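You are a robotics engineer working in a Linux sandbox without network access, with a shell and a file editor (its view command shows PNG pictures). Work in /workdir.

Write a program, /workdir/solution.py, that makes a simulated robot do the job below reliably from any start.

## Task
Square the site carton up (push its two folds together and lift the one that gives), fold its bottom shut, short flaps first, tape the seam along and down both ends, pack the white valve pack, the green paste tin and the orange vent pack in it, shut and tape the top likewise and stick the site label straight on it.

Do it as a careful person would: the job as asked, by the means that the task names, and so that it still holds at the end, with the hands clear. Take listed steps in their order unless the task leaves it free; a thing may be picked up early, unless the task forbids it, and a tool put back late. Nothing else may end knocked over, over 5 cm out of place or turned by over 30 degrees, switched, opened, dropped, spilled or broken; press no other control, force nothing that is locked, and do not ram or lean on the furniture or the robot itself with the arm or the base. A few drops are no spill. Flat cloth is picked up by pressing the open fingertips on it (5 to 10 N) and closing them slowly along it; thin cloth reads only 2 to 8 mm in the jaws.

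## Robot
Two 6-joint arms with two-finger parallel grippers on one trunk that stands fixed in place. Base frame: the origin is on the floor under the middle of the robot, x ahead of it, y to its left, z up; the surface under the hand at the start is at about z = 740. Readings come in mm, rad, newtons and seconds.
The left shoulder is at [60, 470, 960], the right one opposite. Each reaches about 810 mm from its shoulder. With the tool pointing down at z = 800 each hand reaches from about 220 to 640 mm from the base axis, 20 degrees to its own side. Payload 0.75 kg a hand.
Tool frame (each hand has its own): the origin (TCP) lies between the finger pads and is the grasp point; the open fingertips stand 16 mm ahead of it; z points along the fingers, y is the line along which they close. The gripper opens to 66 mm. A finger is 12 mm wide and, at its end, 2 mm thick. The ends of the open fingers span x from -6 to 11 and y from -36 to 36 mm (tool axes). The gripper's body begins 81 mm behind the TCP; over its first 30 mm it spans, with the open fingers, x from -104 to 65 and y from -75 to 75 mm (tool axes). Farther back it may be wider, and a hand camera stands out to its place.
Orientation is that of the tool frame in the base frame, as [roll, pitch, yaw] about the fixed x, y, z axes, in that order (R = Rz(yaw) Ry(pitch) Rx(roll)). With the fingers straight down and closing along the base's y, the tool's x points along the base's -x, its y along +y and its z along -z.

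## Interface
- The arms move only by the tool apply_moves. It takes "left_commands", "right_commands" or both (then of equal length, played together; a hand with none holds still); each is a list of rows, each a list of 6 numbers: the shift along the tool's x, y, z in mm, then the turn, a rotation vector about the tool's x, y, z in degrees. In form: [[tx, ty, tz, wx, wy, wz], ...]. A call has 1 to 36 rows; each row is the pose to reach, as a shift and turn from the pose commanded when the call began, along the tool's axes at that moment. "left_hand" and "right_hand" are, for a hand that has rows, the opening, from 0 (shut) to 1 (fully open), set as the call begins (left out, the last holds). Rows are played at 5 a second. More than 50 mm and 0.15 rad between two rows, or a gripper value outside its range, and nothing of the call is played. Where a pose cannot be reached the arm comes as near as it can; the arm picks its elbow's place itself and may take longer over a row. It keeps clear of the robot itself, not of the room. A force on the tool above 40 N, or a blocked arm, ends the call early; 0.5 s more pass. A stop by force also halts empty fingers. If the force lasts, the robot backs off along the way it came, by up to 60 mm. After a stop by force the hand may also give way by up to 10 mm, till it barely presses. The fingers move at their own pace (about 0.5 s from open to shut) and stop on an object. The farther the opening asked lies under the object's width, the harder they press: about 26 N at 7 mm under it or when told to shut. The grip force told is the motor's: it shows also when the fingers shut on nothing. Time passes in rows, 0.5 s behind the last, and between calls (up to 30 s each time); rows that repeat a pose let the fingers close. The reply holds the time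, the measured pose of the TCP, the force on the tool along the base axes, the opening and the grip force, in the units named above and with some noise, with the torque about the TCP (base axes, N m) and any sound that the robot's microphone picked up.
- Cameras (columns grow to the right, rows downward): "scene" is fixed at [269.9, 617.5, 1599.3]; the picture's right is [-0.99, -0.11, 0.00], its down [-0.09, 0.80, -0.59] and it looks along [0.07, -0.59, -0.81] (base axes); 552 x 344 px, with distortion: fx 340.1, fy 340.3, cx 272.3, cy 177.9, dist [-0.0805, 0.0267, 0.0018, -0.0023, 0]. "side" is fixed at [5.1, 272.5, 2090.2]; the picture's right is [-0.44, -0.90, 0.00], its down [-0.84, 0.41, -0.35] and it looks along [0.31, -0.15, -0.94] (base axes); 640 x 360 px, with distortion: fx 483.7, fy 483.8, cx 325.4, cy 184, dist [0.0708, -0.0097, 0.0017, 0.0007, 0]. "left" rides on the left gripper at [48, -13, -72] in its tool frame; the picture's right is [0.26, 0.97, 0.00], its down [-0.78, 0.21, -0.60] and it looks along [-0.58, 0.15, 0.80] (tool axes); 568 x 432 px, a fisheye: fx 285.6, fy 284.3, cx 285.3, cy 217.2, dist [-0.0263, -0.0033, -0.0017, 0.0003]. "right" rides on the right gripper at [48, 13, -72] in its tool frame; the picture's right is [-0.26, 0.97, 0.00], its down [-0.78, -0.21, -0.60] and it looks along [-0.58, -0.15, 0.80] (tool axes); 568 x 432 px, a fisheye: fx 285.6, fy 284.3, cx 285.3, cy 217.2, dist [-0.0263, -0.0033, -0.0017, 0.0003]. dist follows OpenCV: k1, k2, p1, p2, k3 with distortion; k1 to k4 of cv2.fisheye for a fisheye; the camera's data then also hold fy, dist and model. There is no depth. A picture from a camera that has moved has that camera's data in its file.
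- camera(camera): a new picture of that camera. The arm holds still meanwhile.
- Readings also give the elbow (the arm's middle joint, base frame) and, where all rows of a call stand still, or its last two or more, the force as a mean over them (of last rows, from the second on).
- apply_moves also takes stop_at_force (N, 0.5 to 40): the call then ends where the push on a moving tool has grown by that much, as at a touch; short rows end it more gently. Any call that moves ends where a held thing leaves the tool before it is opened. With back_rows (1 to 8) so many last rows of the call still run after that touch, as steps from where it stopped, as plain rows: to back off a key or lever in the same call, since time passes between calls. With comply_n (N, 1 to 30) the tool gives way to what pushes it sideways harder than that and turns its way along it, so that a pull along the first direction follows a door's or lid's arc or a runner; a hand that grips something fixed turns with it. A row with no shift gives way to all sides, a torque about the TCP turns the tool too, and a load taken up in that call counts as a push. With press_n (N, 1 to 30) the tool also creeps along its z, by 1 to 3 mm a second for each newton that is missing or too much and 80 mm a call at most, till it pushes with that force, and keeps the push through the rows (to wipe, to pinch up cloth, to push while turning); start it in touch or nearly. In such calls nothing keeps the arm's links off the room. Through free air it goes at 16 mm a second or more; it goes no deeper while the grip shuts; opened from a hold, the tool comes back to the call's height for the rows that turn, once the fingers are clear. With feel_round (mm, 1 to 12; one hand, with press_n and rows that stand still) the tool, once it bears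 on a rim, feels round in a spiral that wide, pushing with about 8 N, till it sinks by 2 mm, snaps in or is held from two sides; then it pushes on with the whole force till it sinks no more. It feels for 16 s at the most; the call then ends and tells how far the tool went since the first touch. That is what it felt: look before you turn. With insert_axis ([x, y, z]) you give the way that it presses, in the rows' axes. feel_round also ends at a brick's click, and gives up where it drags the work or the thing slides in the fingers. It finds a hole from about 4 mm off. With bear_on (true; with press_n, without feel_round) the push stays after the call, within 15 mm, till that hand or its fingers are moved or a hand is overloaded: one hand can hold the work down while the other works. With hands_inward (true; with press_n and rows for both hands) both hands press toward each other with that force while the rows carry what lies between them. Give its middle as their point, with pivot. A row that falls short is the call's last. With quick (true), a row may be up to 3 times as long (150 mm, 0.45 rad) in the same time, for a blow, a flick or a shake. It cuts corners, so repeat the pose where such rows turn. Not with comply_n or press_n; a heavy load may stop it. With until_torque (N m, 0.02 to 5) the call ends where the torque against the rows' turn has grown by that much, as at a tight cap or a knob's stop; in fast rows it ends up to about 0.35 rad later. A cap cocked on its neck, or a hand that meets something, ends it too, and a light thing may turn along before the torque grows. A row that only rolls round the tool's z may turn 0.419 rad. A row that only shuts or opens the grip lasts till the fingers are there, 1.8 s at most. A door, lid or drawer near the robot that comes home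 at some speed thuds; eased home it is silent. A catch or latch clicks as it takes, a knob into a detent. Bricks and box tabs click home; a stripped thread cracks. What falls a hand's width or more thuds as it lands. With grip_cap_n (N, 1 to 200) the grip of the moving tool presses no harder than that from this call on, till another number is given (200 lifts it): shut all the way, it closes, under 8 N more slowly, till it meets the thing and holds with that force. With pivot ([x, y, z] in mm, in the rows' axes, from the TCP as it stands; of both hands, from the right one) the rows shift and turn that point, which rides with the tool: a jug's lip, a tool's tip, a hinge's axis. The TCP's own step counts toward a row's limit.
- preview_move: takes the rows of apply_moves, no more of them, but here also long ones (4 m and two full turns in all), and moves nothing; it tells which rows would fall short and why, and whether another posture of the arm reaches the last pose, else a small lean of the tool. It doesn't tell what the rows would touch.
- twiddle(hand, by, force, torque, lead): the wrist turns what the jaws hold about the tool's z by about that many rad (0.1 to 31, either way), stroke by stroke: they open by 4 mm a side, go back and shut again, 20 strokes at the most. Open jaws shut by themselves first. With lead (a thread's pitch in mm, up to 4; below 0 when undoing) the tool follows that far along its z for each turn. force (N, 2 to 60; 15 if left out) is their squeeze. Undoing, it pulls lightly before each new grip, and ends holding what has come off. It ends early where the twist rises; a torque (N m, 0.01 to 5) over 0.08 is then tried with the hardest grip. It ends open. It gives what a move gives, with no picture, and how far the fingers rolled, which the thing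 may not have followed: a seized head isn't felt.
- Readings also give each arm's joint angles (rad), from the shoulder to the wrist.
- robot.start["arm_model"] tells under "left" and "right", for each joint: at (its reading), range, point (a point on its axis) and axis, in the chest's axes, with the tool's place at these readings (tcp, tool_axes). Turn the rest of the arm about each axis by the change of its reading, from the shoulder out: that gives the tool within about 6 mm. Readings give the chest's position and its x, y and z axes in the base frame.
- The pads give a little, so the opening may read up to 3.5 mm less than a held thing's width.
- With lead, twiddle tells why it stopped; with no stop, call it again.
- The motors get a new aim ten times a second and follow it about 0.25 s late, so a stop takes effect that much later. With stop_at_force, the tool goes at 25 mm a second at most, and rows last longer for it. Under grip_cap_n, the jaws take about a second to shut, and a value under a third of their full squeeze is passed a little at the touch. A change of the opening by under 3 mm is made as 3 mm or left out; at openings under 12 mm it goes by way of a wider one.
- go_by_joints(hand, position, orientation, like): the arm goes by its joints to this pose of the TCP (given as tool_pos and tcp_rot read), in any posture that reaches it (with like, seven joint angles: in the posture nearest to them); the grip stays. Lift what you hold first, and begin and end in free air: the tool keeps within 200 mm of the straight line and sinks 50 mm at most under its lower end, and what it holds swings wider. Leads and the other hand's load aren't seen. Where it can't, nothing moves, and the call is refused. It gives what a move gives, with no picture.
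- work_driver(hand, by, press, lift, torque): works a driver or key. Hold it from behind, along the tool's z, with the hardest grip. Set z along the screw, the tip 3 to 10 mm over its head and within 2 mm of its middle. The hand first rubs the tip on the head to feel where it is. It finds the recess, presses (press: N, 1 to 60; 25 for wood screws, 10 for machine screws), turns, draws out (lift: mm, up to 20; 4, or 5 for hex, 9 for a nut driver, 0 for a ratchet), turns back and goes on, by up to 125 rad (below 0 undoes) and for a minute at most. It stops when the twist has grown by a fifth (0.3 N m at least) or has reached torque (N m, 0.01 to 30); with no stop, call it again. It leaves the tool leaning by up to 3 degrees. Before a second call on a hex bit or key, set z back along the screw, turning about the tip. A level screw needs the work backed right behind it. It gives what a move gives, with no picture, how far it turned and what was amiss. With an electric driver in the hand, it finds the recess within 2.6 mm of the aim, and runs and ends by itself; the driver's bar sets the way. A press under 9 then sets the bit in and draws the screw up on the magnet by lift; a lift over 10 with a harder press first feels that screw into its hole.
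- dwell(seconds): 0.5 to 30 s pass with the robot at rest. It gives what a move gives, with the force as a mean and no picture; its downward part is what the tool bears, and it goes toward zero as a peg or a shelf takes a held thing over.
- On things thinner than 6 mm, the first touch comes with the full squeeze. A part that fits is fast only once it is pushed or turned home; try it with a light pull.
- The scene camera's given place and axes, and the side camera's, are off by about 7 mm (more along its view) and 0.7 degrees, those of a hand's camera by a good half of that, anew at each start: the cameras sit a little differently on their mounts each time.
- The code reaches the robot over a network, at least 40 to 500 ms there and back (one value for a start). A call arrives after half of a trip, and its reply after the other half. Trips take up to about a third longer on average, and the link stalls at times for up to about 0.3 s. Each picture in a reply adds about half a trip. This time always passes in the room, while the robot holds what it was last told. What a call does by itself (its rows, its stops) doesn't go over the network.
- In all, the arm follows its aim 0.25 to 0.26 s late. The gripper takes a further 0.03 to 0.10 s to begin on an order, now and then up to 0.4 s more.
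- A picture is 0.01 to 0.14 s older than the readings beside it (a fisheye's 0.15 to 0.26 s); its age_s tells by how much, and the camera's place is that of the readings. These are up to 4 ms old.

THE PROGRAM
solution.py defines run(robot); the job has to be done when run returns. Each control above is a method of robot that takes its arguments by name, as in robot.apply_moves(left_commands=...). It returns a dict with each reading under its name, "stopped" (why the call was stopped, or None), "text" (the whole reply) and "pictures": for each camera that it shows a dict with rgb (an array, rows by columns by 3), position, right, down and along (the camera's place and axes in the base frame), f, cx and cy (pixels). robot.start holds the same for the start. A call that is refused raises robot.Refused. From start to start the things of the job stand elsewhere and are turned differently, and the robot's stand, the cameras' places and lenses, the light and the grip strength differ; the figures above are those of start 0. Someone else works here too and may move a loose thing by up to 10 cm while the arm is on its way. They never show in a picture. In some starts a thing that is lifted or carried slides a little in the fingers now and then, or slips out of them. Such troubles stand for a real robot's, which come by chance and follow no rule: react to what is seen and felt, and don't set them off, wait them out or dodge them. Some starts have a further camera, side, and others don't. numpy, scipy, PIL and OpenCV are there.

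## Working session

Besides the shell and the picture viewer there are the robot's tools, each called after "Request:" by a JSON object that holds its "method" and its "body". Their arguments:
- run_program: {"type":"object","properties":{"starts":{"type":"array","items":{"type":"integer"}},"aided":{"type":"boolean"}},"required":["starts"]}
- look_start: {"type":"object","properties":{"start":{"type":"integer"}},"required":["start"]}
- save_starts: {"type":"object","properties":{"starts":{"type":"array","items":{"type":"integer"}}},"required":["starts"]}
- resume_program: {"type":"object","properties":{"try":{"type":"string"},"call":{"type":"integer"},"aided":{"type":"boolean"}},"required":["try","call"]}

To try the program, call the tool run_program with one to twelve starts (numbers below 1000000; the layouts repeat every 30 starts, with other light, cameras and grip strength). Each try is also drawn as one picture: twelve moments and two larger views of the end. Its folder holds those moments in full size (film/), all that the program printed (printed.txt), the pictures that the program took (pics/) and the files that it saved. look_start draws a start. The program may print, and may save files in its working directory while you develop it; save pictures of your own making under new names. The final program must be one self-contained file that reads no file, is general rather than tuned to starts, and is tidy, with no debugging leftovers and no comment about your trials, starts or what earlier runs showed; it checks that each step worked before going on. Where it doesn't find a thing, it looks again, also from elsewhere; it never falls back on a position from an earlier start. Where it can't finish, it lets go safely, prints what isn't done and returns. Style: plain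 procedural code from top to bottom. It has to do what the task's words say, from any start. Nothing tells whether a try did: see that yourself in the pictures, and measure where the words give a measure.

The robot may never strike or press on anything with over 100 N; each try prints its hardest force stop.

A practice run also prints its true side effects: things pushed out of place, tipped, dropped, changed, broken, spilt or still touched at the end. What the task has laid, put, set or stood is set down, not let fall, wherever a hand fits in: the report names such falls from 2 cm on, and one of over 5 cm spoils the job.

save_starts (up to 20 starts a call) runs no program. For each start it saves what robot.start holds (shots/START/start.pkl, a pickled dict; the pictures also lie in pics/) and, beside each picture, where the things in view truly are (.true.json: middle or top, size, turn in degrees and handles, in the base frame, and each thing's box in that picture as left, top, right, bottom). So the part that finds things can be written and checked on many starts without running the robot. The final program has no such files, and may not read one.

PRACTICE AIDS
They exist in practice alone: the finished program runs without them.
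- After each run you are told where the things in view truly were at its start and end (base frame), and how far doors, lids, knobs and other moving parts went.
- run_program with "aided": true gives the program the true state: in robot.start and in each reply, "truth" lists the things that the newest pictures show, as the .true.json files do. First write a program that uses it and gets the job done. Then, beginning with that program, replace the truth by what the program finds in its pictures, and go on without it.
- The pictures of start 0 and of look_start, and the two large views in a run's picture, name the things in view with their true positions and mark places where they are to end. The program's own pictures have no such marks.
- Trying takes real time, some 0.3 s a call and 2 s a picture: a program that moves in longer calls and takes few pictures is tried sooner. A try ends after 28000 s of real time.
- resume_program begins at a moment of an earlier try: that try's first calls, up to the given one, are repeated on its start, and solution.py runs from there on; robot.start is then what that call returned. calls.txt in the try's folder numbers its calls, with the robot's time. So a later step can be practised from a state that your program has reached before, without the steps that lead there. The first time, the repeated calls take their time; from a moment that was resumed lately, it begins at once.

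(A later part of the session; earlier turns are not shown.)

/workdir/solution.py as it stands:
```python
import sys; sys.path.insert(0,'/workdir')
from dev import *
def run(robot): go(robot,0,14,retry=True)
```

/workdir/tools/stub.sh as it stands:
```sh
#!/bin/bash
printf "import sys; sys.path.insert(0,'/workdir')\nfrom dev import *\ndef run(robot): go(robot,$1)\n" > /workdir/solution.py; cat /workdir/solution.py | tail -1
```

```bash
cd /workdir && cat src/z_run.py src/i_goods.py
```

```text
# ---------------------------------------------------------------- the job

def put_gun_back():
    if np.abs(gap(S["at"]["tape gun"], S["gun home"])).max() > 20:
        take_gun()
        lay_gun(around(S["gun home"]))


def park():
    for hand in SIDE:
        travel(hand, PARKED, grip={hand: 66})


STEPS = (("look the bench over", take_stock), ("make room", prepare_squaring),
         ("square the carton up", square_up), ("stand it up", stand_up),
         ("fold its bottom shut", lambda: shut_end(138)), ("tape the bottom", lambda: tape_shut("bottom", 138)), ("turn it over", turn_over),
         *((f"pack the {name}", lambda name=name: pack(name)) for name in GOODS),
         ("fold its top shut", lambda: shut_end(130)), ("tape the top", lambda: tape_shut("top", 130)), ("stick the label on", stick_label),
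         ("put the tape gun back", put_gun_back), ("clear the hands", park))


def lift_clear(hand):
    """Take a hand away from what it touches: straight up out of the carton, or else back along its fingers."""
    T = tool(hand)
    inside = "carton" in S and (np.abs(at(inv(S["carton"]["K"]) @ T, TIP)) < [105, 70, 50]).all()
    withdraw(hand, *((0, 170) if inside else (70, 60)), 50)


def let_go():
    """After a mishap: stop pushing, put down what is still held, and take both hands clear."""
    if any(S["push"][hand].any() for hand in SIDE):
        bear({hand: 0 * Z for hand in SIDE})
    take_readings(S["robot"].dwell(seconds=1.5))
    for hand in SIDE:
        trust_reading(hand)
    holder, name, taken = S.get("in hand", (None, None, None))
    if holder and opening(holder) < 12:
        del S["in hand"]
        S["at"][name] = placed(*(tool(holder) @ inv(taken))[:2, 3], yaw_of(S["at"][name]))
        S["fallen"].add(name)
        holder = None
    for hand in SIDE:
        if hand != holder:
            carry(hand)
            set_grip(hand, min(66, opening(hand) + 24), grip_cap_n=200)
            if np.abs(joints(hand) - PARKED).max() > 0.1:
                lift_clear(hand)
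    if holder:
        withdraw(holder, 0, 170 if name in GOODS and "carton" in S else 40)
        if name in GOODS:
            travel(holder, shifted(S["at"][name] @ taken, 30 * Z), speed=130)
            set_down(S["at"][name])
        else:
            lay_gun(around(S["at"][name]))
    park()


def gather():
    """Find again what has slipped out of a hand; the gun is laid so that it can be taken as before."""
    for name in sorted(S["fallen"]):
        if name in GOODS and "carton" in S and see_carton(S["carton"]) and seen_inside(name):
            S["packed"].add(name)
        else:
            search(name)
        for _ in range(3):
            if name == "tape gun" and (S["parts"][name] != THINGS[name] or plan_gun()[0] < 0):
                right_gun()
                search(name)
        S["fallen"].remove(name)


def attempt(step):
    """Do a step; after a mishap, free the hands and begin it anew from what is then seen."""
    for S["mishaps"] in range(4):
        try:
            gather()
            return step()
        except (Trouble, S["robot"].Refused) as trouble:
            print("Mishap:", trouble)
            for _ in range(3):
                try:
                    let_go()
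                    break
                except (Trouble, S["robot"].Refused) as further:
                    print("While letting go:", further)
    raise Trouble("too many mishaps")


def run(robot):
    begin(robot)
    for k, (name, step) in enumerate(STEPS):
        try:
            attempt(step)
        except Trouble:
            print("Not done:", "; ".join(name for name, _ in STEPS[k:]))
            return
    print("Not done for certain: " + "; ".join(S["doubts"]) if S["doubts"] else "The carton is packed, taped and labelled.")


# ---------------------------------------------------------------- handling the goods and the gun

BENCH_LENGTH = 1300.0


def on_bench(balls, inset):
    x, y = balls[:, 0], balls[:, 1]
    return x.min() > S["edge"] + inset and S["left edge"] - BENCH_LENGTH + inset < y.min() and y.max() < S["left edge"] - inset


def good_balls(name, T):
    return outline(shape(name, T)[:1], 20)


def spread_for(name):
    return min(66, size_of(name)[1] + 17)


def rate_grip(hand, name, T, grip):
    """How well a hand takes a good that stands at T."""
    return margin(hand, [backed(T @ grip, 60), T @ grip, shifted(T @ grip, 30 * Z)], ("bench", name), spread_for(name))


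def grips_for(name):
    """The hands and grips that can take a good where it stands; awkward ones only if no plain one has room."""
    slide, rated = {"valve pack": 22, "paste tin": 6, "vent pack": 9}[name], []
    for depth, roll, along in product((15, 11), (0, 10, -10), (0, slide, -slide)):
        for lean, hand, heading in product((0, 24, 12, 36, 48), (L, R), headings(name)):
            grip = good_grip(name, heading, lean, along, roll, depth)
            rated.append((rate_grip(hand, name, S["at"][name], grip) - abs(roll) / 3 + (depth - 15) / 2, hand, grip))
        if sum(rating > 12 for rating, hand, _ in rated if hand == L) > 3:
            break
    least = max(min(12, max(rating for rating, hand, _ in rated if hand == L) - 4), -6)
    return sum(([(hand, grip) for rating, h, grip in rated if h == hand and rating > least][:12] for hand in SIDE), [])


def take_good(hand, name, grip):
    """Pick a good up, where it has just been seen. Returns the tool's pose in its frame."""
    travel(hand, backed(S["at"][name] @ grip, 60), grip={hand: spread_for(name)})
    if not still_there(name, hand):
        raise Trouble(f"the {name} is no longer where it was")
    T = S["at"][name] @ grip
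    follow({hand: [backed(T, 25), T]}, 50)
    settle({hand: T})
    if np.abs(set_grip(hand, 0, 8, grip_cap_n=10) + 1 - np.array(size_of(name)[1:])).min() > 5:
        raise Trouble(f"the {name} was not caught squarely")
    taken = inv(S["at"][name]) @ tool(hand)
    taken = taken @ pose((inv(taken) @ grip)[1, 3] * Y)
    del S["room"][name]
    carry(hand, good_balls(name, inv(taken)), 1.0)
    S["in hand"] = (hand, name, taken)
    follow({hand: [shifted(T, 30 * Z)]}, 50)
    return taken


def check_hold():
    hand, name, _ = S["in hand"]
    if opening(hand) < 12:
        raise Trouble(f"the {name} has slipped out of the fingers")


def release():
    """Open the hand that holds a thing, which is then where the hand has brought it."""
    hand, name, taken = S.pop("in hand")
    T = tool(hand) @ inv(taken)
    set_grip(hand, 54 if name == "tape gun" else spread_for(name), grip_cap_n=200)
    carry(hand)
    note(name, placed(*T[:2, 3], yaw_of(T)))


def set_down(place):
    """Lower the thing in the hand onto the bench, and lift the hand off."""
    hand, _, taken = S["in hand"]
    T = place @ taken
    check_hold()
    follow({hand: [shifted(T, 8 * Z)]}, 50)
    follow({hand: [shifted(T, -1 * Z)]}, 20, push={hand: -1.5 * Z})
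    release()
    follow({hand: [shifted(T, 65 * Z)]}, 70)
    set_grip(hand, 66, 1)


def move_good(name, suits):
    """Take a good to the nearest free place that suits. False if no hand can do so at present."""
    T, things, grips = S["at"][name], room(("bench", "stand", name)), grips_for(name)
    spots = sorted(product(np.arange(S["edge"] + 40, 620, 20), range(-120, 560, 20)), key=lambda p: np.hypot(*(p - T[:2, 3])))
    for (x, y), spin in product(spots, (0, 25, -25, 50, -50, 75, -75, 100, -100, 125, -125)) if grips else ():
        place = placed(x, y, yaw_of(T) + spin)
        balls = good_balls(name, place)
        if on_bench(balls, 10) and distance(balls, things) > 30 and suits(place):
            rating, (hand, grip) = choose(lambda hand, grip: rate_grip(hand, name, place, grip), grips, 10)
            if rating >= 10:
                travel(hand, shifted(place @ take_good(hand, name, grip), 30 * Z), speed=130)
                set_down(place)
                return True
    return False


def make_room(zones):
    """Move the goods and the gun out of some blocks. Returns the goods that have to stay in them."""
    def clear(name, T, by):
        return distance(good_balls(name, T), zones) > by

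    while blocking := [name for name in GOODS if not clear(name, S["at"][name], 0)]:
        for name in blocking:
            see(name)
            if clear(name, S["at"][name], 0) or move_good(name, lambda T: clear(name, T, 15)):
                break
        else:
            break
    G = S["at"]["tape gun"]
    if distance(moved(G, GUN_BALLS), zones) < 0 or rate_gun(G, GUN_GRIP) < 10:
        take_gun()
        places = product(np.arange(S["edge"] + 130, 600, 25), range(-720, -440, 25), (15, 25, 5))
        places = sorted(places, key=lambda p: np.hypot(*(p[:2] - G[:2, 3])) + abs(p[2] - 15))
        lay_gun([placed(*p) for p in places], lambda T: min(distance(moved(T, GUN_BALLS), zones) + 5, rate_gun(T, GUN_GRIP)))
    return set(blocking)


def rate_gun(G, grip):
    return margin(R, [shifted(G @ grip, rise * Z) for rise in (0, 70)], ("bench", "tape gun"), 54)


def askew(skew):
    G = S["at"]["tape gun"]
    return turned(G, at(G, GUN_GRIP[:3, 3]), skew * Z)


def plan_gun():
    return choose(lambda slant, skew: rate_gun(askew(skew), gun_grip(slant)), product((45, 39, 33), (0, 5, -5, 9, -9)), 8)


def by_the_tail(G, y, sense, lean, share):
    """The hand's way from the end of the lying gun's handle up to where the gun hangs, over a share of its length."""
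    rotation = axes([sind(lean), 0, -cosd(lean)], y=sense * Y)
    return [G @ pose([-128 + 280 * share * (1 - cosd(a)), y, 23 + 257 * sind(a)], rotation) for a in range(0, 91, 15)] + [
        G @ pose([-108 + 280 * share, y, 315], rotation)]


def right_gun():
    """Lift a gun that lies badly by the end of its handle, so that it swings down, and trail it onto its proper face."""
    G, y = S["at"]["tape gun"], S["parts"]["tape gun"][0][2][1]
    manners = list(product((0, 15, -15, 30, -30), (0.5, 0.2, 0.8)))

    def rate(*option):
        return margin(R, by_the_tail(*option), ("bench", "tape gun"), 54)

    plans = []
    for sense in (1, -1):
        lifting = choose(rate, [(G, y, sense, *manner) for manner in manners])
        laying = choose(lambda T, *rest: worst((lambda: rate_rest(T), lambda: rate(T, *rest))),
                        [(T, -18, -sense * np.sign(y), *manner) for T in around(S["gun rest"])[:20] for manner in manners], 15)
        plans.append((min(lifting[0], laying[0]), lifting[1], laying[1]))
    rating, lifting, laying = max(plans, key=lambda plan: plan[0])
    if rating < -5:
        raise Trouble("the tape gun lies where it cannot be taken")
    up, down = by_the_tail(*lifting), by_the_tail(*laying)[::-1]
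    travel(R, shifted(up[0], 70 * Z), then=up + down, grip={R: 54})
    follow({R: up[:1]}, 50)
    if abs(set_grip(R, 0, 8, grip_cap_n=9) - 22) > 4:
        raise Trouble("the tape gun's handle was missed")
    del S["room"]["tape gun"]
    carry(R, moved(inv(up[-1]) @ pose(up[-1][:3, 3]), lattice([0], [0], [-130, -220], 65)), 4.0)
    follow({R: up[1:]}, 60)
    travel(R, down[0], speed=90)
    follow({R: down[1:]}, 60)
    set_grip(R, 54, grip_cap_n=200)
    carry(R)
    S["parts"]["tape gun"] = THINGS["tape gun"]
    note("tape gun", laying[0])
    follow({R: [shifted(down[-1], 70 * Z)]}, 70)


def take_gun():
    """Pick the gun up by its handle; where the wrist needs it, the hand comes askew and the jaws turn the gun."""
    see("tape gun", (R,))
    rating, (slant, skew) = plan_gun()
    if rating < -8:
        S["fallen"].add("tape gun")
        raise Trouble("the tape gun cannot be gripped as it lies")
    travel(R, shifted(askew(skew) @ gun_grip(slant), 70 * Z), grip={R: 54})
    if not still_there("tape gun", R):
        raise Trouble("the tape gun is no longer where it was")
    T = askew(skew) @ gun_grip(slant)
    follow({R: [shifted(T, 35 * Z), T]}, 50)
    settle({R: T}, 1)
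    if abs(set_grip(R, 0, 5, grip_cap_n=200) - 22) > 4:
        raise Trouble("the tape gun's handle was missed")
    S.setdefault("gun home", S["at"]["tape gun"])
    S["gun rest"] = S["at"]["tape gun"]
    del S["room"]["tape gun"]
    S["gun slant"], views = slant, [look(R)]
    S["gun parallax"] = fit(lambda p: shape("tape gun", tool(R) @ pose(p) @ inv(gun_grip(slant))), [0, 0, 0], [5, 5, 5], views, (), 20, 8)[0]
    hold_gun(gun_grip(51))
    follow({R: [shifted(T, 70 * Z)]}, 40)


def hold_gun(taken):
    S["in hand"] = (R, "tape gun", taken)
    carry(R, moved(inv(taken), GUN_BALLS), 4.0, at(inv(taken), [15, -5, 29]), at(inv(taken), ROLLER))


def see_held_gun(views):
    """Find how the gun lies in the jaws, which it turns in under its own weight."""
    check_hold()
    taken = S["in hand"][2]

    def varied(p):
        return shifted(turned(taken, taken[:3, 3], p[3:]), p[:3])

    tries = [fit(lambda p: shape("tape gun", tool(R) @ pose(S["gun parallax"]) @ inv(varied(p))), [along, 0, 0, 0, droop, 0],
                 [4, 0.5, 1.5, 1.5, 6, 0.7], views, (), 20, 8) for along, droop in ((0, 0), (0, 8), (0, -8), (-12, -8), (12, 0))]
    numbers, share, _ = max(tries, key=lambda t: t[1] - 0.002 * np.linalg.norm(t[0]))
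    if share > 0.4:
        hold_gun(varied(numbers))
    return share > 0.4


def rate_rest(T):
    """How well the gun can lie at a place and be taken from there."""
    balls = moved(T, GUN_BALLS)
    return worst((lambda: 99 if on_bench(balls[7:], 25) and on_bench(balls, -25) else -99,
                  lambda: distance(balls, room(("bench", "stand", "tape gun"))), lambda: rate_gun(T, gun_grip(S["gun slant"]))))


def lay_gun(places, suits=lambda T: 99):
    """Lay the gun down at the first of some places that has room and suits."""
    _, (place,) = choose(lambda T: worst((lambda: rate_rest(T), lambda: suits(T))), [(T,) for T in places], 18)
    travel(R, shifted(place @ gun_grip(S["gun slant"]), 70 * Z), speed=120)
    see_held_gun([look(R)])
    S["in hand"] = (R, "tape gun", pose(S["in hand"][2][:3, 3], gun_grip(S["gun slant"])[:3, :3]))
    set_down(place)


def around(T):
    """Places close to one, the closest first."""
    options = sorted(product((0, 14, -14, 24), (0, -14, 14), (0, 6, -6, 12, -12)), key=lambda d: np.hypot(*d[:2]) + 2 * abs(d[2]))
    return [placed(T[0, 3] + dx, T[1, 3] + dy, yaw_of(T) + spin) for dx, dy, spin in options]
```

```bash
cd /workdir && grep CHECKPOINT runs/077_start13/log.txt | tail -3; tail -15 runs/077_start13/log.txt | cut -c1-200; sed -n 680,692p runs/077_start13/trace.txt; tools/stub.sh "11,14,retry=True,tag='t',source='s13_11',replay=('077_start13',686)"
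```

```text
 501 CHECKPOINT s13_9 077_start13 501
 558 CHECKPOINT s13_10 077_start13 558
 670 CHECKPOINT s13_11 077_start13 670
 791 fold_back_flap share 0.88 K [ 412. -150.  792.] -39 err [ 1.  -0.9  0.4] [ 0.   0.  -0.2] upper [86. 64. 87. 54.] true [88. 63. 88. 53.] shear -0/1
 808 fold_front_flap share 0.85 K [ 416. -148.  792.] -38 err [ 0.3 -0.4  0.3] [0.  0.  0.2] upper [90. 83. 90. 88.] true [89. 83. 90. 86.] shear -0/1
 819 fold_front_flap share 0.86 K [ 415. -148.  792.] -38 err [ 0.8 -0.2  0.2] [ 0.  0. -0.] upper [90. 90. 90. 90.] true [90. 90. 90. 90.] shear -0/1
 822 take_gun tape gun True [ 559. -470.] -57 err [ 49.  -43.6] -11.8
 826 take_gun tape gun False [ 559. -470.] -57 err [ 28.2 -61.8] -15.8
 826 Mishap: the tape gun is no longer where it was
 826    AT take_gun:137 < tape_seam:156 < tape_shut:221 < attempt:63
 841 shut_end share 0.75 K [ 415. -148.  792.] -38 err [ 0.6 -0.6  0.4] [ 0.   0.1 -0.1] upper [88. 54. 82. 52.] true [88. 53. 88. 53.] shear -0/1
 863 place_carton share 0.94 K [ 411. -153.  792.] -40 err [ 0.4 -1.1  0.5] [0.  0.  0.1] upper [88. 53. 82. 52.] true [88. 52. 88. 52.] shear -0/1
 874 fold_back_flap share 0.90 K [ 409. -153.  792.] -40 err [ 0.7 -1.2  0.5] [-0.   0.  -0.2] upper [87. 63. 87. 53.] true [88. 62. 88. 52.] shear -0/1
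 891 fold_front_flap share 0.89 K [ 410. -154.  792.] -39 err [ 0.2 -0.6  0.1] [0.  0.1 0.1] upper [90. 83. 90. 88.] true [90. 82. 90. 87.] shear -0/1
 902 fold_front_flap share 0.87 K [ 410. -154.  792.] -39 err [ 0.7 -0.3  0.1] [ 0.  0. -0.] upper [90. 90. 90. 90.] true [90. 90. 90. 90.] shear -0/1
 911 Mishap: the tape gun was not found again
 911    AT see:36 < take_gun:132 < tape_seam:156 < tape_shut:221 < attempt:63
 920 FAILED Trouble('too many mishaps') attempt:72 < go:141
680 apply_ take_gun:140  R1 [ 542. -698.  761.] F[ 4. -4. -4.] w53.5 
681 apply_ take_gun:141  R5 [ 542. -698.  760.] F[ 3. -2.  1.] w21.7 
682 dwell take_gun:145  
683 camera take_gun:145 right 
684 apply_ take_gun:148  R11 [ 538. -696.  824.] F[  1.  -2. -11.] w21.7 
685 apply_ travel:152  R29 [ 651. -515. 1204.] F[ 4. -1. -8.] w21.7 
686 apply_ travel:152  R20 [ 626. -344. 1084.] F[-3.  0. -1.] w0.0 heard: thud
687 camera attempt:68 scene 
688 dwell let_go:35  
689 apply_ let_go:46  L3 [ 361. -110.  864.] F[-2.  2.  4.] w59.4 
690 apply_ withdraw:165  L16 [320. -82. 976.] F[ 1. -2. -5.] w59.8 
691 apply_ let_go:46  R3 [ 626. -344. 1084.] F[-3.  0. -1.] w24.0 
692 apply_ withdraw:165  R16 [ 586. -384. 1189.] F[-9. -0. -7.] w24.0 
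def run(robot): go(robot,11,14,retry=True,tag='t',source='s13_11',replay=('077_start13',686))
```

```bash
cd /workdir && cat src/k_fold.py src/h_look.py
```

```text
# ---------------------------------------------------------------- folding an end shut

def folded(box, **angles_by_side):
    upper = box["upper"].copy()
    for name, angle in angles_by_side.items():
        upper[SIDES.index(name)] = angle
    return dict(box, upper=upper)


def fold_short(side, over):
    """Pinch a short flap, roll it inward, and press it so far over that it stays nearly flat."""
    box = S["carton"]
    start = box["upper"][side]

    def on(angle, tilt=0, width=34):
        return finger_on(box, side, angle, tilt, width, np.interp(angle, [90, 150], [52, 42]))

    if start < 45:
        travel(R, backed(on(start, start, BOARD), 50), grip={R: 40})
        follow({R: [on(start, start, BOARD)]}, 60)
        settle({R: on(start, start, BOARD)})
        pinch(R)
        follow({R: [on(a, a, BOARD) for a in np.linspace(start, 58, 7)[1:]]}, 70)
        for angle, tilt, width in ((64, 48, 11), (71, 35, 20), (80, 18, 28), (90, 0, 34)):
            follow({R: [on(angle, tilt, width)]}, 60, grip={R: width})
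    else:
        travel(R, shifted(on(start), 50 * Z), grip={R: 34})
        follow({R: [on(start)]}, 50)
    follow({R: [on(a) for a in np.linspace(90, over, 4)]}, 50)
    follow({R: [on(a) for a in np.linspace(over, over - 62, 4)[1:]]}, 50)
    withdraw(R, 0, 100)
    see_carton(folded(box, **{SIDES[side]: over / 2 + 3}), play_mm=22, flaps=(6, 6, 6, 6))


def fold_back_flap():
    """The right hand wedges both short flaps down, and the left one rolls the back flap over them."""
    box = S["carton"]
    grip, start = plan_pinch(box)[1], box["upper"][BACK]
    travel(L, backed(end_pinch(box, start, *grip), 55), grip={L: 36})
    follow({L: [end_pinch(box, start, *grip)]}, 60)
    settle({L: end_pinch(box, start, *grip)})
    pinch(L)
    if max(box["upper"][[BACK, FRONT]]) < 20 or min(box["upper"][[NEAR, FAR]]) < 80:
        follow({L: [end_pinch(box, a, *grip) for a in (start / 2, 0)]}, 50)
        travel(R, wedge(box, 55), grip={R: 66})
        settle({R: wedge(box, 55)})
        follow({R: [wedge(box, -18)]}, 40)
        follow({L: [end_pinch(box, a, *grip) for a in (12, 25, 38)]}, 50)
        set_grip(R, 44)
        follow({R: [wedge(box, 90)]}, 80)
        start = 38
    follow({L: [end_pinch(box, a, *grip) for a in np.linspace(start, 64, 5)[1:]]}, 50)
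    box = see_carton(folded(box, far=88, back=62, near=88), (R,), flaps=(5, 10, 5, 10))
    if box["upper"][BACK] < 50:
        raise Trouble("the back flap has not gone over the short ones")


def fold_front_flap():
    """One right finger pushes the front flap over while the other takes the back flap over from the left hand."""
    box = S["carton"]

    def on(angle):
        return finger_on(box, FRONT, angle, 0, 64, 55)

    start, inward = box["upper"][FRONT], box["K"][:3, 1]
    outside = shifted(on(start), -16 * inward)
    travel(R, shifted(outside, 45 * Z), grip={R: 64})
    follow({R: [outside]}, 60)
    rest, newtons = tool(L), 2.5
    for angle in np.interp((0.15, 0.3, 0.5, 0.7, 0.85), (0, 1), (start, 68)):
        push = newtons * cosd(angle) * inward
        follow({R: [shifted(on(angle), 2 * push)]}, 50, push={R: push, L: -push})
        newtons = np.clip(newtons + (tool(L) - rest)[:3, 3] @ inward / 6, 0, 7)
    follow({R: [shifted(on(68), 5 * inward)]}, 50, push={R: -2 * Z, L: 0 * Z})
    set_grip(L, 14)
    withdraw(L, 55, 0, 50)
    follow({R: [on(79), on(90)]}, 40, push={R: -2 * Z})
    bear({R: -6 * Z})
    box = see_carton(folded(box, far=90, back=80, near=90, front=82), (L,), 20, (0, 5, 0, 5))
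    hold_shut()
    ease_off(R, 60)
    box = see_carton(dict(box, upper=np.array(SHUT, float)), (R,))
    if at(inv(box["K"]) @ tool(L), TIP)[2] > HEIGHT / 2 + 9:
        raise Trouble("the long flaps do not lie flat")


def hold_shut():
    K = S["carton"]["K"]
    press_down(L, on_top(K, -70, 0, 0, *plan_near_hold(K)[1]), 8, 36)


def press_down(hand, T, newtons, width):
    travel(hand, shifted(T, 25 * Z), grip={hand: width})
    follow({hand: [T]}, 40, push={hand: 0 * Z})
    bear({hand: -newtons * Z})


def ease_off(hand, rise):
    bear({hand: 0 * Z})
    withdraw(hand, 0, rise)


def shut_end(over, anew=False):
    """Fold the upper end shut, short flaps first; the left hand stays on it."""
    box = S["carton"]
    if anew or S["mishaps"]:
        sprung = [dict(box, upper=np.array(upper, float)) for upper in
                  (OPEN, (0, 0, 70, 0), (70, 0, 70, 0), (87, 25, 87, 0), (87, 45, 87, 45), SHUT)]
        see_carton(box, flaps=(15, 15, 15, 15), others=sprung)
    elif min(box["lower"]) > 80:
        see_carton(box)
    S["work"] = plan_work(box["K"][2, 3] - BENCH, CARTON)
    if min(S["carton"]["upper"]) > 80:
        return hold_shut()
    for side in (NEAR, NEAR, NEAR, FAR, FAR, FAR):
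        if S["carton"]["upper"][side] < 64:
            place_carton(rate_work, seen=True)
            fold_short(side, over)
    if min(S["carton"]["upper"][[NEAR, FAR]]) < 58:
        raise Trouble("the short flaps do not stay down")
    place_carton(lambda K: rate_work(K) - 4 * max(0, yaw_of(K) - yaw_of(S["work"]) - 3), seen=True)
    fold_back_flap()
    fold_front_flap()


# ---------------------------------------------------------------- taping

def roll(stops, speed=25):
    """Lead the gun's roller through stops (x, z, pitch, push along x, push along z) in the plane of the seam.

    Wherever the roller has come to bear on a face, that face is from then on reckoned to lie where it was felt."""
    for stop in np.array(stops, float):
        K, way = S["seam"], []
        for x, z, pitch, *push in np.linspace(S.get("roller", stop), stop, 5)[1:]:
            G, push = gun_on(K, x, z, pitch), K[:3, [0, 2]] @ push
            T = G @ S["in hand"][2]
            weight, centre = S["load"][R]
            twist = (np.cross(at(G, ROLLER) - T[:3, 3], push) + np.cross(T[:3, :3] @ centre, weight * Z)) @ G[:3, 2] / 1000
            give = np.sign(twist) * np.interp(abs(twist), [0, 0.54, 0.86, 1.12, 1.4], [0, 0.4, 2, 5, 8])
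            way.append(turned(T, T[:3, 3], give * G[:3, 2]))
        follow({R: way}, speed, push={R: push})
        S["roller"] = stop
        check_hold()
        if not push.any():
            settle({R: way[-1]}, 3)
        elif np.linalg.norm(push) > 2:
            off = at(tool(R) @ inv(way[-1]) @ G, ROLLER) - at(G, ROLLER)
            felt = K[:3, 3] + (off @ unit(push)) * unit(push) - 0.5 * (off @ K[:3, 1]) * K[:3, 1]
            S["seam"] = S["carton"]["K"] @ pose(np.clip(at(inv(S["carton"]["K"]), felt), [-16, -8, -8], [16, 8, 8]))


def tape_seam(newtons):
    """Run the gun up the far wall, along the seam and down the near wall, while the left hand holds the carton."""
    take_gun()
    place, K = S["at"]["tape gun"], S["carton"]["K"]
    (pitch,) = plan_stroke(K)[1]
    x, z = LENGTH / 2 + 12.5, HEIGHT / 2 + 12.5
    travel(R, gun_on(K, x + 30, 20, pitch) @ S["in hand"][2], speed=120)
    see_held_gun([look(R)])
    bear({L: -15 * Z})
    S["seam"] = K
    S.pop("roller", None)
    slack = opening(R)
    roll([(x + 15, -12, pitch, 0, 0)], 50)
    roll([(x + 3, -12, pitch, 0, 0)] + [(x, -12, pitch, -newtons, 0)] * 2, 15)
    far = max(5.2, newtons - max(0, opening(R) - slack - 1.5))  # less, where the gun pries the jaws apart
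    roll([(x, -10, pitch, -far, 0), (x, 18, pitch, -far, 0), (x, z - 20, pitch, -far, 0)])
    S["seam"] = K
    roll([(x + 2, z - 17, pitch, -0.1, 0), (x + 2, z + 5, pitch - 4, -0.1, 0), (x - 21, z + 5, pitch - 7, 0, 0)])
    roll([(x - 23, z, pitch - 7, 0, -8)] * 2, 15)
    roll([(x - 45, z, pitch - 10, 0, -9), (50, z, pitch / 2 + 26, 0, -9.5), (13, z, 62, 0, -9.5)])
    bear({L: 0 * Z})
    follow({L: [shifted(tool(L), 15 * Z - 20 * K[:3, 0])]}, 60)
    along, *hold = plan_side_hold(K)[1]
    press_down(L, on_top(K, along, 55, *hold), 15, 20)
    roll([(-26, z, 56, 0, -9.5), (-66, z, 50, 0, -9), (-106, z, 32, 0, -7.7)])
    S["seam"] = K
    roll([(-108, z + 3, 32, 0, -0.1), (-x - 5, z + 3, 30, 0, -0.1), (-x - 4, z - 26, 30, 0, 0)])
    roll([(-x, z - 26, 30, newtons, 0)] * 3, 15)
    roll([(-x, 15, 29, newtons, 0), (-x, -9, 28, newtons, 0), (-x, -9, 28, 0.1, 0), (-x - 30, 0, 28, 0, 0)])
    ease_off(L, 40)
    withdraw(R, 0, 60)
    travel(L, PARKED, grip={L: 66})
    lay_gun(around(place))


def tape_along(views, start, way, across, length):
    """The length of a band on the carton that differs in colour from the card on both sides of it."""
    points = grid(start + way - 48 * across, 2 * way, 2 * across, int(length / 2), 49)
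    contrasts = []
    for view in views:
        both, inside = sampled(view, points, np.dstack([tones(view), uncovered(view)]))
        hidden = np.dstack([~inside | (both[..., 3] < 0.9)] * 3)
        shades = np.ma.masked_array(cv2.blur(both[..., :3], (3, 1)) * [1, 1, 0.35], hidden)
        sides = np.ma.array([np.ma.median(shades[:8], 0), np.ma.median(shades[41:], 0)]).mean(0)
        contrasts.append(np.ma.sqrt(((np.ma.median(shades[17:32], 0) - sides) ** 2).sum(1)))
    return length * (np.ma.array(contrasts).mean(0) > 0.055).mean()


def tape_laid():
    """Look at both ends of the carton. True if the tape runs along the whole seam and well down both walls."""
    K, views = S["carton"]["K"], {}
    for hand, end in SIDE.items():
        options = product((38, 48, 60), (0, -25, 25, -45), (290, 350), (0, -45, 45, -90, 90))
        views[end] = first_sight(hand, (
            aimed(hand, at(K, [end * LENGTH / 2, 0, 35]), away * K[:3, :3] @ turn((aside + 90 + 90 * end) * Z) @ turn(slope * Y) @ X, roll)
            for slope, aside, away, roll in options))
    box, share = fit_carton(S["carton"], views[1] + views[-1], 20)
    K = note_carton(box)["K"]
    seam = 10 + tape_along(views[1] + views[-1], at(K, [5 - LENGTH / 2, 0, HEIGHT / 2]), K[:3, 0], K[:3, 1], LENGTH - 10)
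    ends = [tape_along(seen, at(K, [end * LENGTH / 2, 0, HEIGHT / 2]), -Z, K[:3, 1], 50) for end, seen in views.items() if seen]
    print(f"Tape: {seam:.0f} mm along the seam, and down the ends", " and ".join(f"{length:.0f} mm" for length in ends))
    return share > 0.5 and seam > LENGTH - 5 and min(ends, default=0) > 43


def tape_shut(end, over):
    """Tape the folded end till the tape is seen to be all there; flaps that have sprung up are folded down again."""
    while S.setdefault(end, 0) < 3:
        if not S["push"][L].any():
            shut_end(over, anew=True)
        tape_seam((6.2, 7.2, 5.5)[S[end]])
        S[end] += 1
        if tape_laid():
            return
    if min(see_carton(S["carton"], others=[folded(S["carton"], back=45, front=45)])["upper"]) < 80:
        raise Trouble("the tape does not hold the flaps down")
    S["doubts"].append(f"the tape on the {end} was not seen along the whole seam and down both ends")


# ---------------------------------------------------------------- looking again

def aimed(hand, target, way, roll):
    """The tool pose whose camera sees a point past the fingers, at the end of a way from it."""
    rotation = axes(way, x=-Z) @ turn(roll * Z) @ turn(17 * Y)
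    return pose(target - way - rotation @ S["mount"][hand][:3, 3], rotation)


def first_sight(hand, poses):
    """A list with one picture, from the first of some poses that has room; an empty one if none has."""
    beside = arm_balls(other(hand), S["aim"][other(hand)])
    rating, (T,) = choose(lambda T: margin(hand, [T], beside=beside), ((T,) for T in poses), 35)
    if rating < 10:
        return []
    travel(hand, T, grip={hand: 66})
    return [look(hand)]


def peer(hand, target, away=380.0, bearing=0.0):
    """Look at a point from some way off; the bearing counts from the arm's own."""
    heading = bearing + np.degrees(np.arctan2(*(target - SHOULDER[hand][:3, 3])[1::-1]))
    options = product((0, 60, 130), (0, 20, -20, 40, -40), (55, 45, 65, 35), (0, 50, -50))
    return first_sight(hand, (aimed(hand, target, (away + farther) * turn((heading + aside) * Z) @ turn(slope * Y) @ X, roll)
                              for farther, aside, slope, roll in options))


def see(name, hands=(L, R)):
    """Find a thing anew, near where it last was: first from close by, then from farther off and from other sides."""
    for away, bearing in ((300, 0), (420, 35), (480, -35)):
        target = at(S["at"][name], 30 * Z)
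        views = [view for hand in hands for view in peer(hand, target, away + 100 * (name == "flat carton"), bearing)]
        if views and find(name, views, S["at"][name], 150 if away < 450 else 300):
            return S["at"][name]
    raise Trouble(f"the {name} was not found again")


def search(name):
    """Look for a thing that has fallen: round the place where it fell, and then all along the bench."""
    fell = S["at"][name]
    for target in [fell[:3, 3]] + [np.array([S["edge"] + 190, y, BENCH]) for y in
                                   sorted(range(-650, 500, 280), key=lambda y: abs(y - fell[1, 3]))]:
        hands = [hand for hand in SIDE if abs(target[1] - SHOULDER[hand][1, 3]) < 750]
        views = [view for hand in hands for bearing in (-25, 25) for view in peer(hand, target, 450, bearing)]
        if views and find(name, views, pose(target), 260):
            views += [view for hand in hands for view in peer(hand, at(S["at"][name], 30 * Z), 320)]
            if find(name, views, S["at"][name], 80):
                return
    raise Trouble(f"the {name} has fallen and was not found again")


def still_there(name, hand):
    """Whether a last look from close by shows a thing where it was seen; small differences are taken over."""
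    T = S["at"][name]
    numbers, share, _ = fit(lambda p: shape(name, placed(*p)), [*T[:2, 3], yaw_of(T)],
                            [5, 5, 0.01 if is_round(name) else 3], [look(hand)], [name], 8, 8)
    if share < 0.35 or np.hypot(*(numbers[:2] - T[:2, 3])) > 12:
        return False
    note(name, placed(*numbers))
    return True


def note_carton(box):
    S["carton"], S["room"]["carton"] = box, as_blocks(carton_parts(box))
    return box


def fit_carton(box, views, play_mm=15.0, flaps=(10, 10, 10, 10)):
    """Fit the carton to some pictures, where it may have moved by some mm and its upper flaps by some degrees."""
    K = shifted(box["K"], (BENCH - min(T[2, 3] - np.abs(T[2, :3]) @ half for T, _, half, _ in carton_parts(box))) * Z)
    flaps = np.where(box["upper"] == 90, 0, flaps)

    def varied(p):
        shear = box["shear"] + p[4]
        sink = 75 * (cosd(shear) - cosd(box["shear"])) * (K[2, 2] < 0.5)
        return carton(shifted(turned(K, K[:3, 3], p[3] * Z), p[:3] + sink * Z), box["upper"] + p[5:9] * (flaps > 0), box["lower"] + p[9:], shear)

    loose = np.where(box["lower"] < 60, 6.0, 0.01)
    spread = [play_mm, play_mm, 1.0, play_mm / 2, 8.0 if loose.min() > 1 else 0.01, *np.maximum(flaps, 1e-6), *loose]
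    numbers, share, _ = fit(lambda p: carton_parts(varied(p)), np.zeros(13), spread, views, CARTON, play_mm)
    return varied(numbers), share


def swing_flaps(box, views):
    """The carton with each upper flap at the angle, out of all, at which the pictures show its rims best."""
    def evidence(side, angle):
        parts = carton_parts(dict(box, upper=np.where(np.arange(4) == side, angle, box["upper"])))
        rims = [rim_profiles(parts, view, things, 3, 10, 3 * side + 1) for view in views]
        return sum((rim["score"].max(1) - np.where(rim["free"], 0.3, 0.15)).sum() for rim in rims if rim)

    box, things = dict(box, upper=box["upper"].copy()), room(("bench", "stand", *CARTON))
    for side in (BACK, FRONT, FAR, NEAR):
        score, angle = max((evidence(side, angle), angle) for angle in range(-30, 88, 3))
        if score > evidence(side, box["upper"][side]) + 2:
            box["upper"][side] = angle
    return box


def sweep_for_carton(box, views):
    """Fits of the carton that start from the likeliest places around where it last was."""
    K, lies = box["K"], box["K"][2, 2] < 0.5
    size = (LENGTH, 2 * STILTS) if lies else (LENGTH, WIDTH)
    top = WIDTH * np.array([-sind(box["shear"]), 0, cosd(box["shear"])]) if lies else (K[2, 3] - BENCH + 50) * Z
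    slices = [((*size, 1), "card", share * top - top[0] / 2 * X, 4) for share in (0, 0.5, 1)]
    places = spot(slices, views, K[:3, 3], np.full(2, 170), list(yaw_of(K) + np.arange(-48, 49, 8)))
    return [fit_carton(dict(box, K=shifted(turned(K, K[:3, 3], (yaw - yaw_of(K)) * Z), np.r_[x, y, K[2, 3]] - K[:3, 3])), views, 30)
            for _, (x, y, yaw) in places]


def best_fit(fits):
    return max(fits, key=lambda found: found[1])


def see_carton(box, moving=(L, R), play_mm=15.0, flaps=(10, 10, 10, 10), others=()):
    """Look at the carton, which should be about as given, or else like one of some others.

    The hands that are not moving look from where they are."""
    note_carton(box)
    for bearing in (0, 30, -30):
        views = [view for hand in SIDE for view in (peer(hand, box["K"][:3, 3], 400, bearing * SIDE[hand])
                                                    if hand in moving else [look(hand)])]
        seen, share = best_fit(fit_carton(guess, views, play_mm, flaps) for guess in (box, *others))
        for guess in (box, *others):
            if share < 0.78:
                tries = [(seen, share), fit_carton(guess, views, 35, flaps)] + sweep_for_carton(guess, views) * (len(moving) == 2)
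                seen, share = fit_carton(best_fit(tries)[0], views, 10, flaps)
        if seen["K"][2, 2] > 0.5 and max(seen["upper"][[BACK, FRONT]]) < 40:
            seen, share = best_fit([(seen, share - 0.01), fit_carton(swing_flaps(seen, views), views, 10, flaps)])
        if share > 0.62:
            return note_carton(seen)
    raise Trouble("the carton does not look as it should")
```

Request:
{"method": "resume_program", "body": {"try": "077_start13", "call": 686, "aided": true}}

```text
start 13: the program ran to its end; ended at 1677 s after 145 calls; force stops 0; side effects: none; picture: runs/078_start13/film.png
truly, at the start (base frame, mm): site carton middle [500.0, -203.0, 742.0], turned -62.0 degrees; white valve pack middle [391.0, -10.0, 759.0], turned -180.0 degrees; site carton inside top [460.0, -224.0, 818.0], turned -62.0 degrees; green paste tin middle [395.0, 219.0, 758.0], turned 18.0 degrees; orange vent pack middle [404.0, 119.0, 756.0], turned -120.0 degrees; site label middle [505.0, 40.0, 815.0], turned -104.0 degrees; site carton front bottom flap middle [421.0, -244.0, 742.0], turned to 0.0 degrees (shut 90.0, open 0.0); site carton left bottom flap middle [408.0, -212.0, 748.0], turned to 0.0 degrees (shut 90.0, open 0.0); site carton back bottom flap middle [491.0, -377.0, 751.0], turned to 0.0 degrees (shut 90.0, open 0.0); label feeder middle [530.0, 34.0, 777.0], turned -104.0 degrees; site carton left wall middle [483.0, -172.0, 748.0], turned to 2.0 degrees (shut 90.0, open 0.0); site carton back wall middle [570.0, -335.0, 751.0], turned to 178.0 degrees (shut 90.0, open 0.0); site carton left top flap middle [558.0, -132.0, 748.0], turned to 0.0 degrees (shut 90.0, open 0.0); site carton front top flap middle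 [578.0, -161.0, 742.0], turned to 0.0 degrees (shut 90.0, open 0.0); site carton back top flap middle [648.0, -294.0, 751.0], turned to 0.0 degrees (shut 90.0, open 0.0); blue tape gun middle [573.0, -595.0, 769.0], turned 33.0 degrees
truly, at the end (base frame, mm): site carton middle [477.0, -98.0, 792.0], turned -37.0 degrees; white valve pack middle [387.0, -110.0, 766.0], turned 54.0 degrees; site carton inside top [430.0, -159.0, 748.0], turned -37.0 degrees; green paste tin middle [498.0, -179.0, 765.0], turned 46.0 degrees; orange vent pack middle [445.0, -140.0, 759.0], turned -126.0 degrees; site label middle [505.0, 40.0, 815.0], turned -104.0 degrees; blue tape gun middle [573.0, -672.0, 789.0], turned 135.0 degrees; site carton back top flap middle [400.0, -195.0, 866.0], turned to 52.5 degrees (shut 90.0, open 0.0); site carton back wall middle [382.0, -219.0, 792.0], turned to 89.2 degrees (shut 90.0, open 0.0); site carton right top flap middle [488.0, -203.0, 841.0], turned to 87.8 degrees (shut 90.0, open 0.0)
truly, parts that move: site carton front bottom flap turns from 90 (shut) to 0 (open) degrees: 0 at the start, -4.5 to 90.3 on the way, 90 at the end; site carton left bottom flap turns from 90 (shut) to 0 (open) degrees: 0 at the start, 0 to 137.1 on the way, 89.7 at the end; site carton back bottom flap turns from 90 (shut) to 0 (open) degrees: 0 at the start, 0 to 90.3 on the way, 90 at the end; site carton left wall turns from 90 (shut) to 0 (open) degrees: 2 at the start, 2 to 135 on the way, 90.8 at the end; site carton back wall turns from 90 (shut) to 0 (open) degrees: 178 at the start, 45 to 178 on the way, 89.2 at the end; site carton left top flap turns from 90 (shut) to 0 (open) degrees: 0 at the start, -0.4 to 127.4 on the way,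 87.8 at the end; site carton front top flap turns from 90 (shut) to 0 (open) degrees: 0 at the start, -0.2 to 90 on the way, 52.6 at the end; site carton back top flap turns from 90 (shut) to 0 (open) degrees: 0 at the start, -1.9 to 90.1 on the way, 52.5 at the end
```

```bash
cd /workdir && cut -c1-220 runs/078_start13/log.txt; sed -n '15,150p' runs/078_start13/trace.txt | grep -v "travel\|dwell" | cut -c1-120
```

```text
 670 == 11 tape the top t=1380
 673 take_gun tape gun True [ 595. -672.] 14 err [ 55.6 200.1] -75.5
 676 take_gun tape gun True [ 595. -673.] 14 err [ 0.1 -0.8] 0.3
 686   [stopped: stopped in row 13 (right hand): the held thing left the tool; the commanded pose is now th tape_seam/travel ]
 686   [ ['heard: thud'] tape_seam/travel ]
 686 Mishap: stopped in row 13 (right hand): the held thing left the tool; the commanded pose is now the measured one
 686    AT travel:152 < tape_seam:160 < tape_shut:223 < attempt:79
 709   [stopped: stopped in row 13 (right hand): the held thing left the tool; the commanded pose is now th right_gun/travel ]
 709   [ ['heard: thud'] right_gun/travel ]
 709 Mishap: stopped in row 13 (right hand): the held thing left the tool; the commanded pose is now the measured one
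 709    AT travel:152 < right_gun:167 < gather:69 < attempt:78
 765 Mishap: the tape gun has fallen and was not found again
 765    AT search:50 < gather:66 < attempt:78
 822 Mishap: the tape gun has fallen and was not found again
 822    AT search:50 < gather:66 < attempt:78
 830 FAILED Trouble('too many mishaps') attempt:88 < go:141
687 camera attempt:84 scene 
689 apply_ let_go:47  L3 [ 361. -110.  865.] F[-1.  1.  5.] w59.4 
690 apply_ withdraw:165  L16 [319. -82. 977.] F[ 0. -2. -4.] w59.8 
691 apply_ let_go:47  R3 [ 626. -344. 1084.] F[-3.  1. -0.] w24.0 
692 apply_ withdraw:165  R16 [ 586. -382. 1189.] F[-10.   1.  -6.] w24.0 
697 camera first_sight:18 right 
700 camera first_sight:18 right 
703 camera first_sight:18 right 
705 apply_ right_gun:161  R10 [ 686. -606.  771.] F[-12.   1.   6.] w53.6 
706 apply_ right_gun:162  R8 [ 689. -606.  772.] F[-9.  1.  6.] w22.3 
707 apply_ right_gun:166  R32 [ 612. -465. 1048.] F[ 2. -0. -9.] w21.9 
710 camera attempt:84 scene 
712 apply_ let_go:47  L3 [ 353.  530. 1101.] F[-2. -0. -2.] w65.8 
713 apply_ let_go:47  R3 [ 553. -514. 1219.] F[ 9. -0.  9.] w24.0 
714 apply_ withdraw:165  R6 [ 537. -504. 1247.] F[-11.  -1. -10.] w24.0 
719 camera first_sight:18 right 
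722 camera first_sight:18 right 
725 camera first_sight:18 right 
728 camera first_sight:18 right 
731 camera first_sight:18 right 
734 camera first_sight:18 right 
737 camera first_sight:18 left 
740 camera first_sight:18 left 
744 camera first_sight:18 right 
747 camera first_sight:18 right 
750 camera first_sight:18 left 
753 camera first_sight:18 left 
756 camera first_sight:18 right 
759 camera first_sight:18 right 
762 camera first_sight:18 left 
765 camera first_sight:18 left 
766 camera attempt:84 scene 
768 apply_ let_go:47  L3 [ 312.  395. 1053.] F[ 2. -1. -1.] w65.8 
769 apply_ withdraw:165  L16 [ 294.  385. 1178.] F[-3.  2. -6.] w65.8 
770 apply_ let_go:47  R3 [ 460.  -63. 1012.] F[-1. -0.  1.] w65.7 
771 apply_ withdraw:165  R17 [ 457.  -95. 1137.] F[-12.  -9.  -9.] w65.7 
776 camera first_sight:18 right 
779 camera first_sight:18 right 
782 camera first_sight:18 right 
785 camera first_sight:18 right 
788 camera first_sight:18 right 
791 camera first_sight:18 right 
794 camera first_sight:18 left 
797 camera first_sight:18 left 
801 camera first_sight:18 right 
804 camera first_sight:18 right 
807 camera first_sight:18 left 
810 camera first_sight:18 left 
813 camera first_sight:18 right 
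816 camera first_sight:18 right 
819 camera first_sight:18 left 
```

View /workdir/runs/078_start13/film.png

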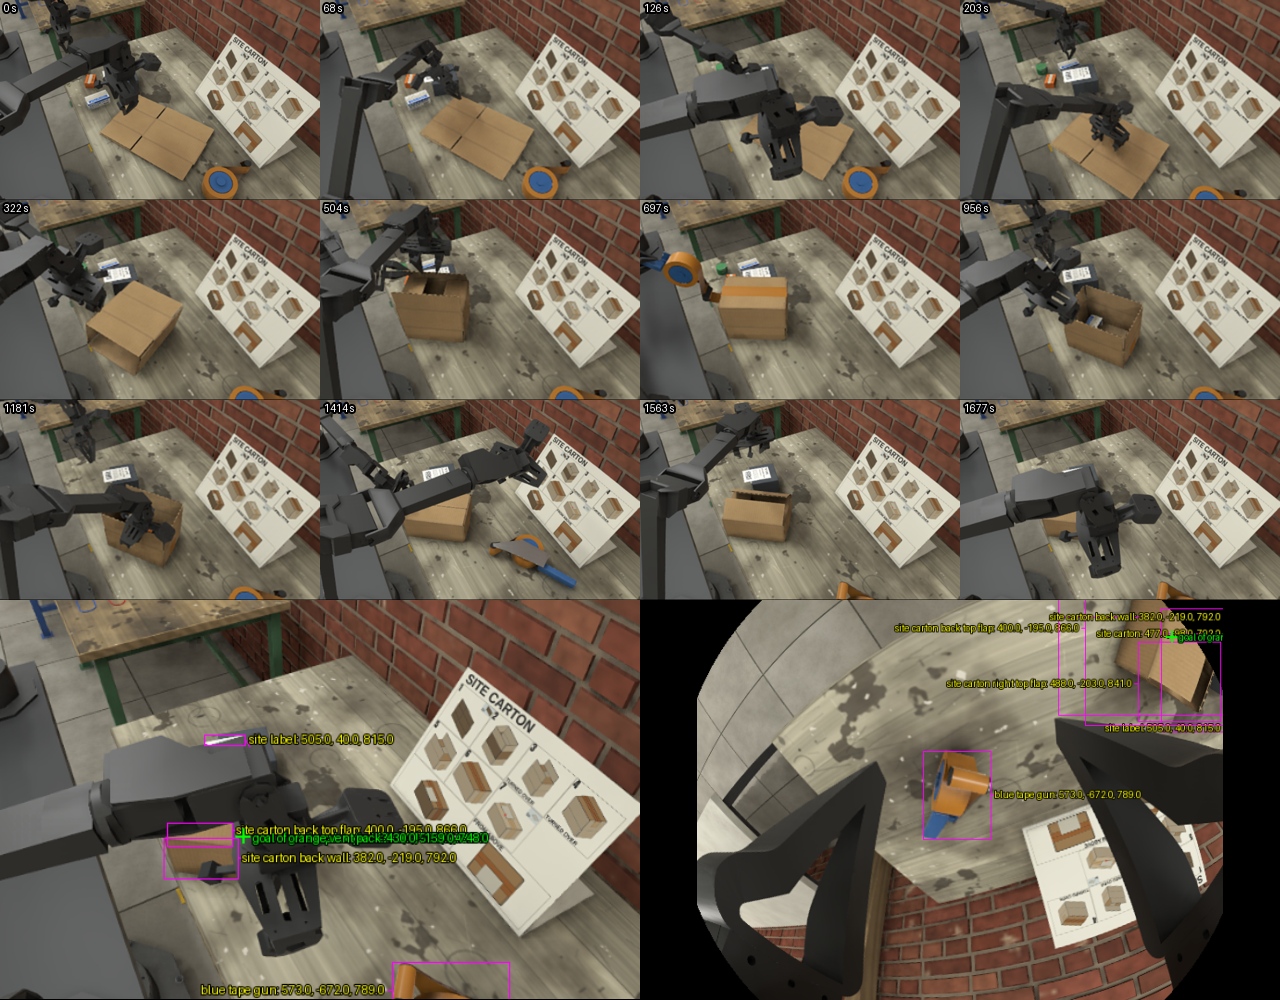

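```bash
cd /workdir && sed -n '34,42p' runs/078_start13/trace.txt; grep -l "left the tool" runs/*/log.txt | while read f; do echo $f $(grep "stopped:.*left the tool" $f | sed 's/stopped in row//; s/the held thing left the tool; the commanded pose is now th//' | cut -c1-100 | head -3); done; ls runs | sed 's/_start.*//' | uniq -c | tail -30 | tr '\n' ' '
```

```text
704 apply_ travel:152  R18 [ 684. -606.  844.] F[-12.   1.   2.] w53.6 
705 apply_ right_gun:161  R10 [ 686. -606.  771.] F[-12.   1.   6.] w53.6 
706 apply_ right_gun:162  R8 [ 689. -606.  772.] F[-9.  1.  6.] w22.3 
707 apply_ right_gun:166  R32 [ 612. -465. 1048.] F[ 2. -0. -9.] w21.9 
708 apply_ travel:152  R18 [ 538. -476. 1251.] F[ 7.  2. -2.] w26.7 
709 apply_ travel:152  R35 [ 555. -515. 1217.] F[12.  0.  9.] w12.4 heard: thud
710 camera attempt:84 scene 
711 dwell let_go:35  
712 apply_ let_go:47  L3 [ 353.  530. 1101.] F[-2. -0. -2.] w65.8 
runs/063_start2/log.txt 89 [stopped: 14 (left hand): e move_good/travel ] 368 [stopped: 5 (right hand): e attempt/turn_over ]
runs/064_start2/log.txt 370 [stopped: 7 (left hand): e turn_over ]
runs/065_start2/log.txt 372 [stopped: 6 (right hand): e turn_over ]
runs/066_start2/log.txt 372 [stopped: 6 (right hand): e turn_over ]
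runs/068_start3/log.txt 187 [stopped: 14 (right hand): square_up/fold_over ]
runs/069_start5/log.txt 210 [stopped: 15 (right hand): stand_up/carry_carton ]
runs/073_start11/log.txt 165 [stopped: 5 (right hand): e square_up/fold_over ]
runs/073_start9/log.txt 145 [stopped: 4 (right hand): e square_up/fold_over ] 146 [stopped: 3 (right hand): e square_up/fold_over ]
runs/077_start13/log.txt 686 [stopped: 13 (right hand): tape_seam/travel ]
runs/078_start13/log.txt 686 [stopped: 13 (right hand): tape_seam/travel ] 709 [stopped: 13 (right hand): right_gun/travel ]
```

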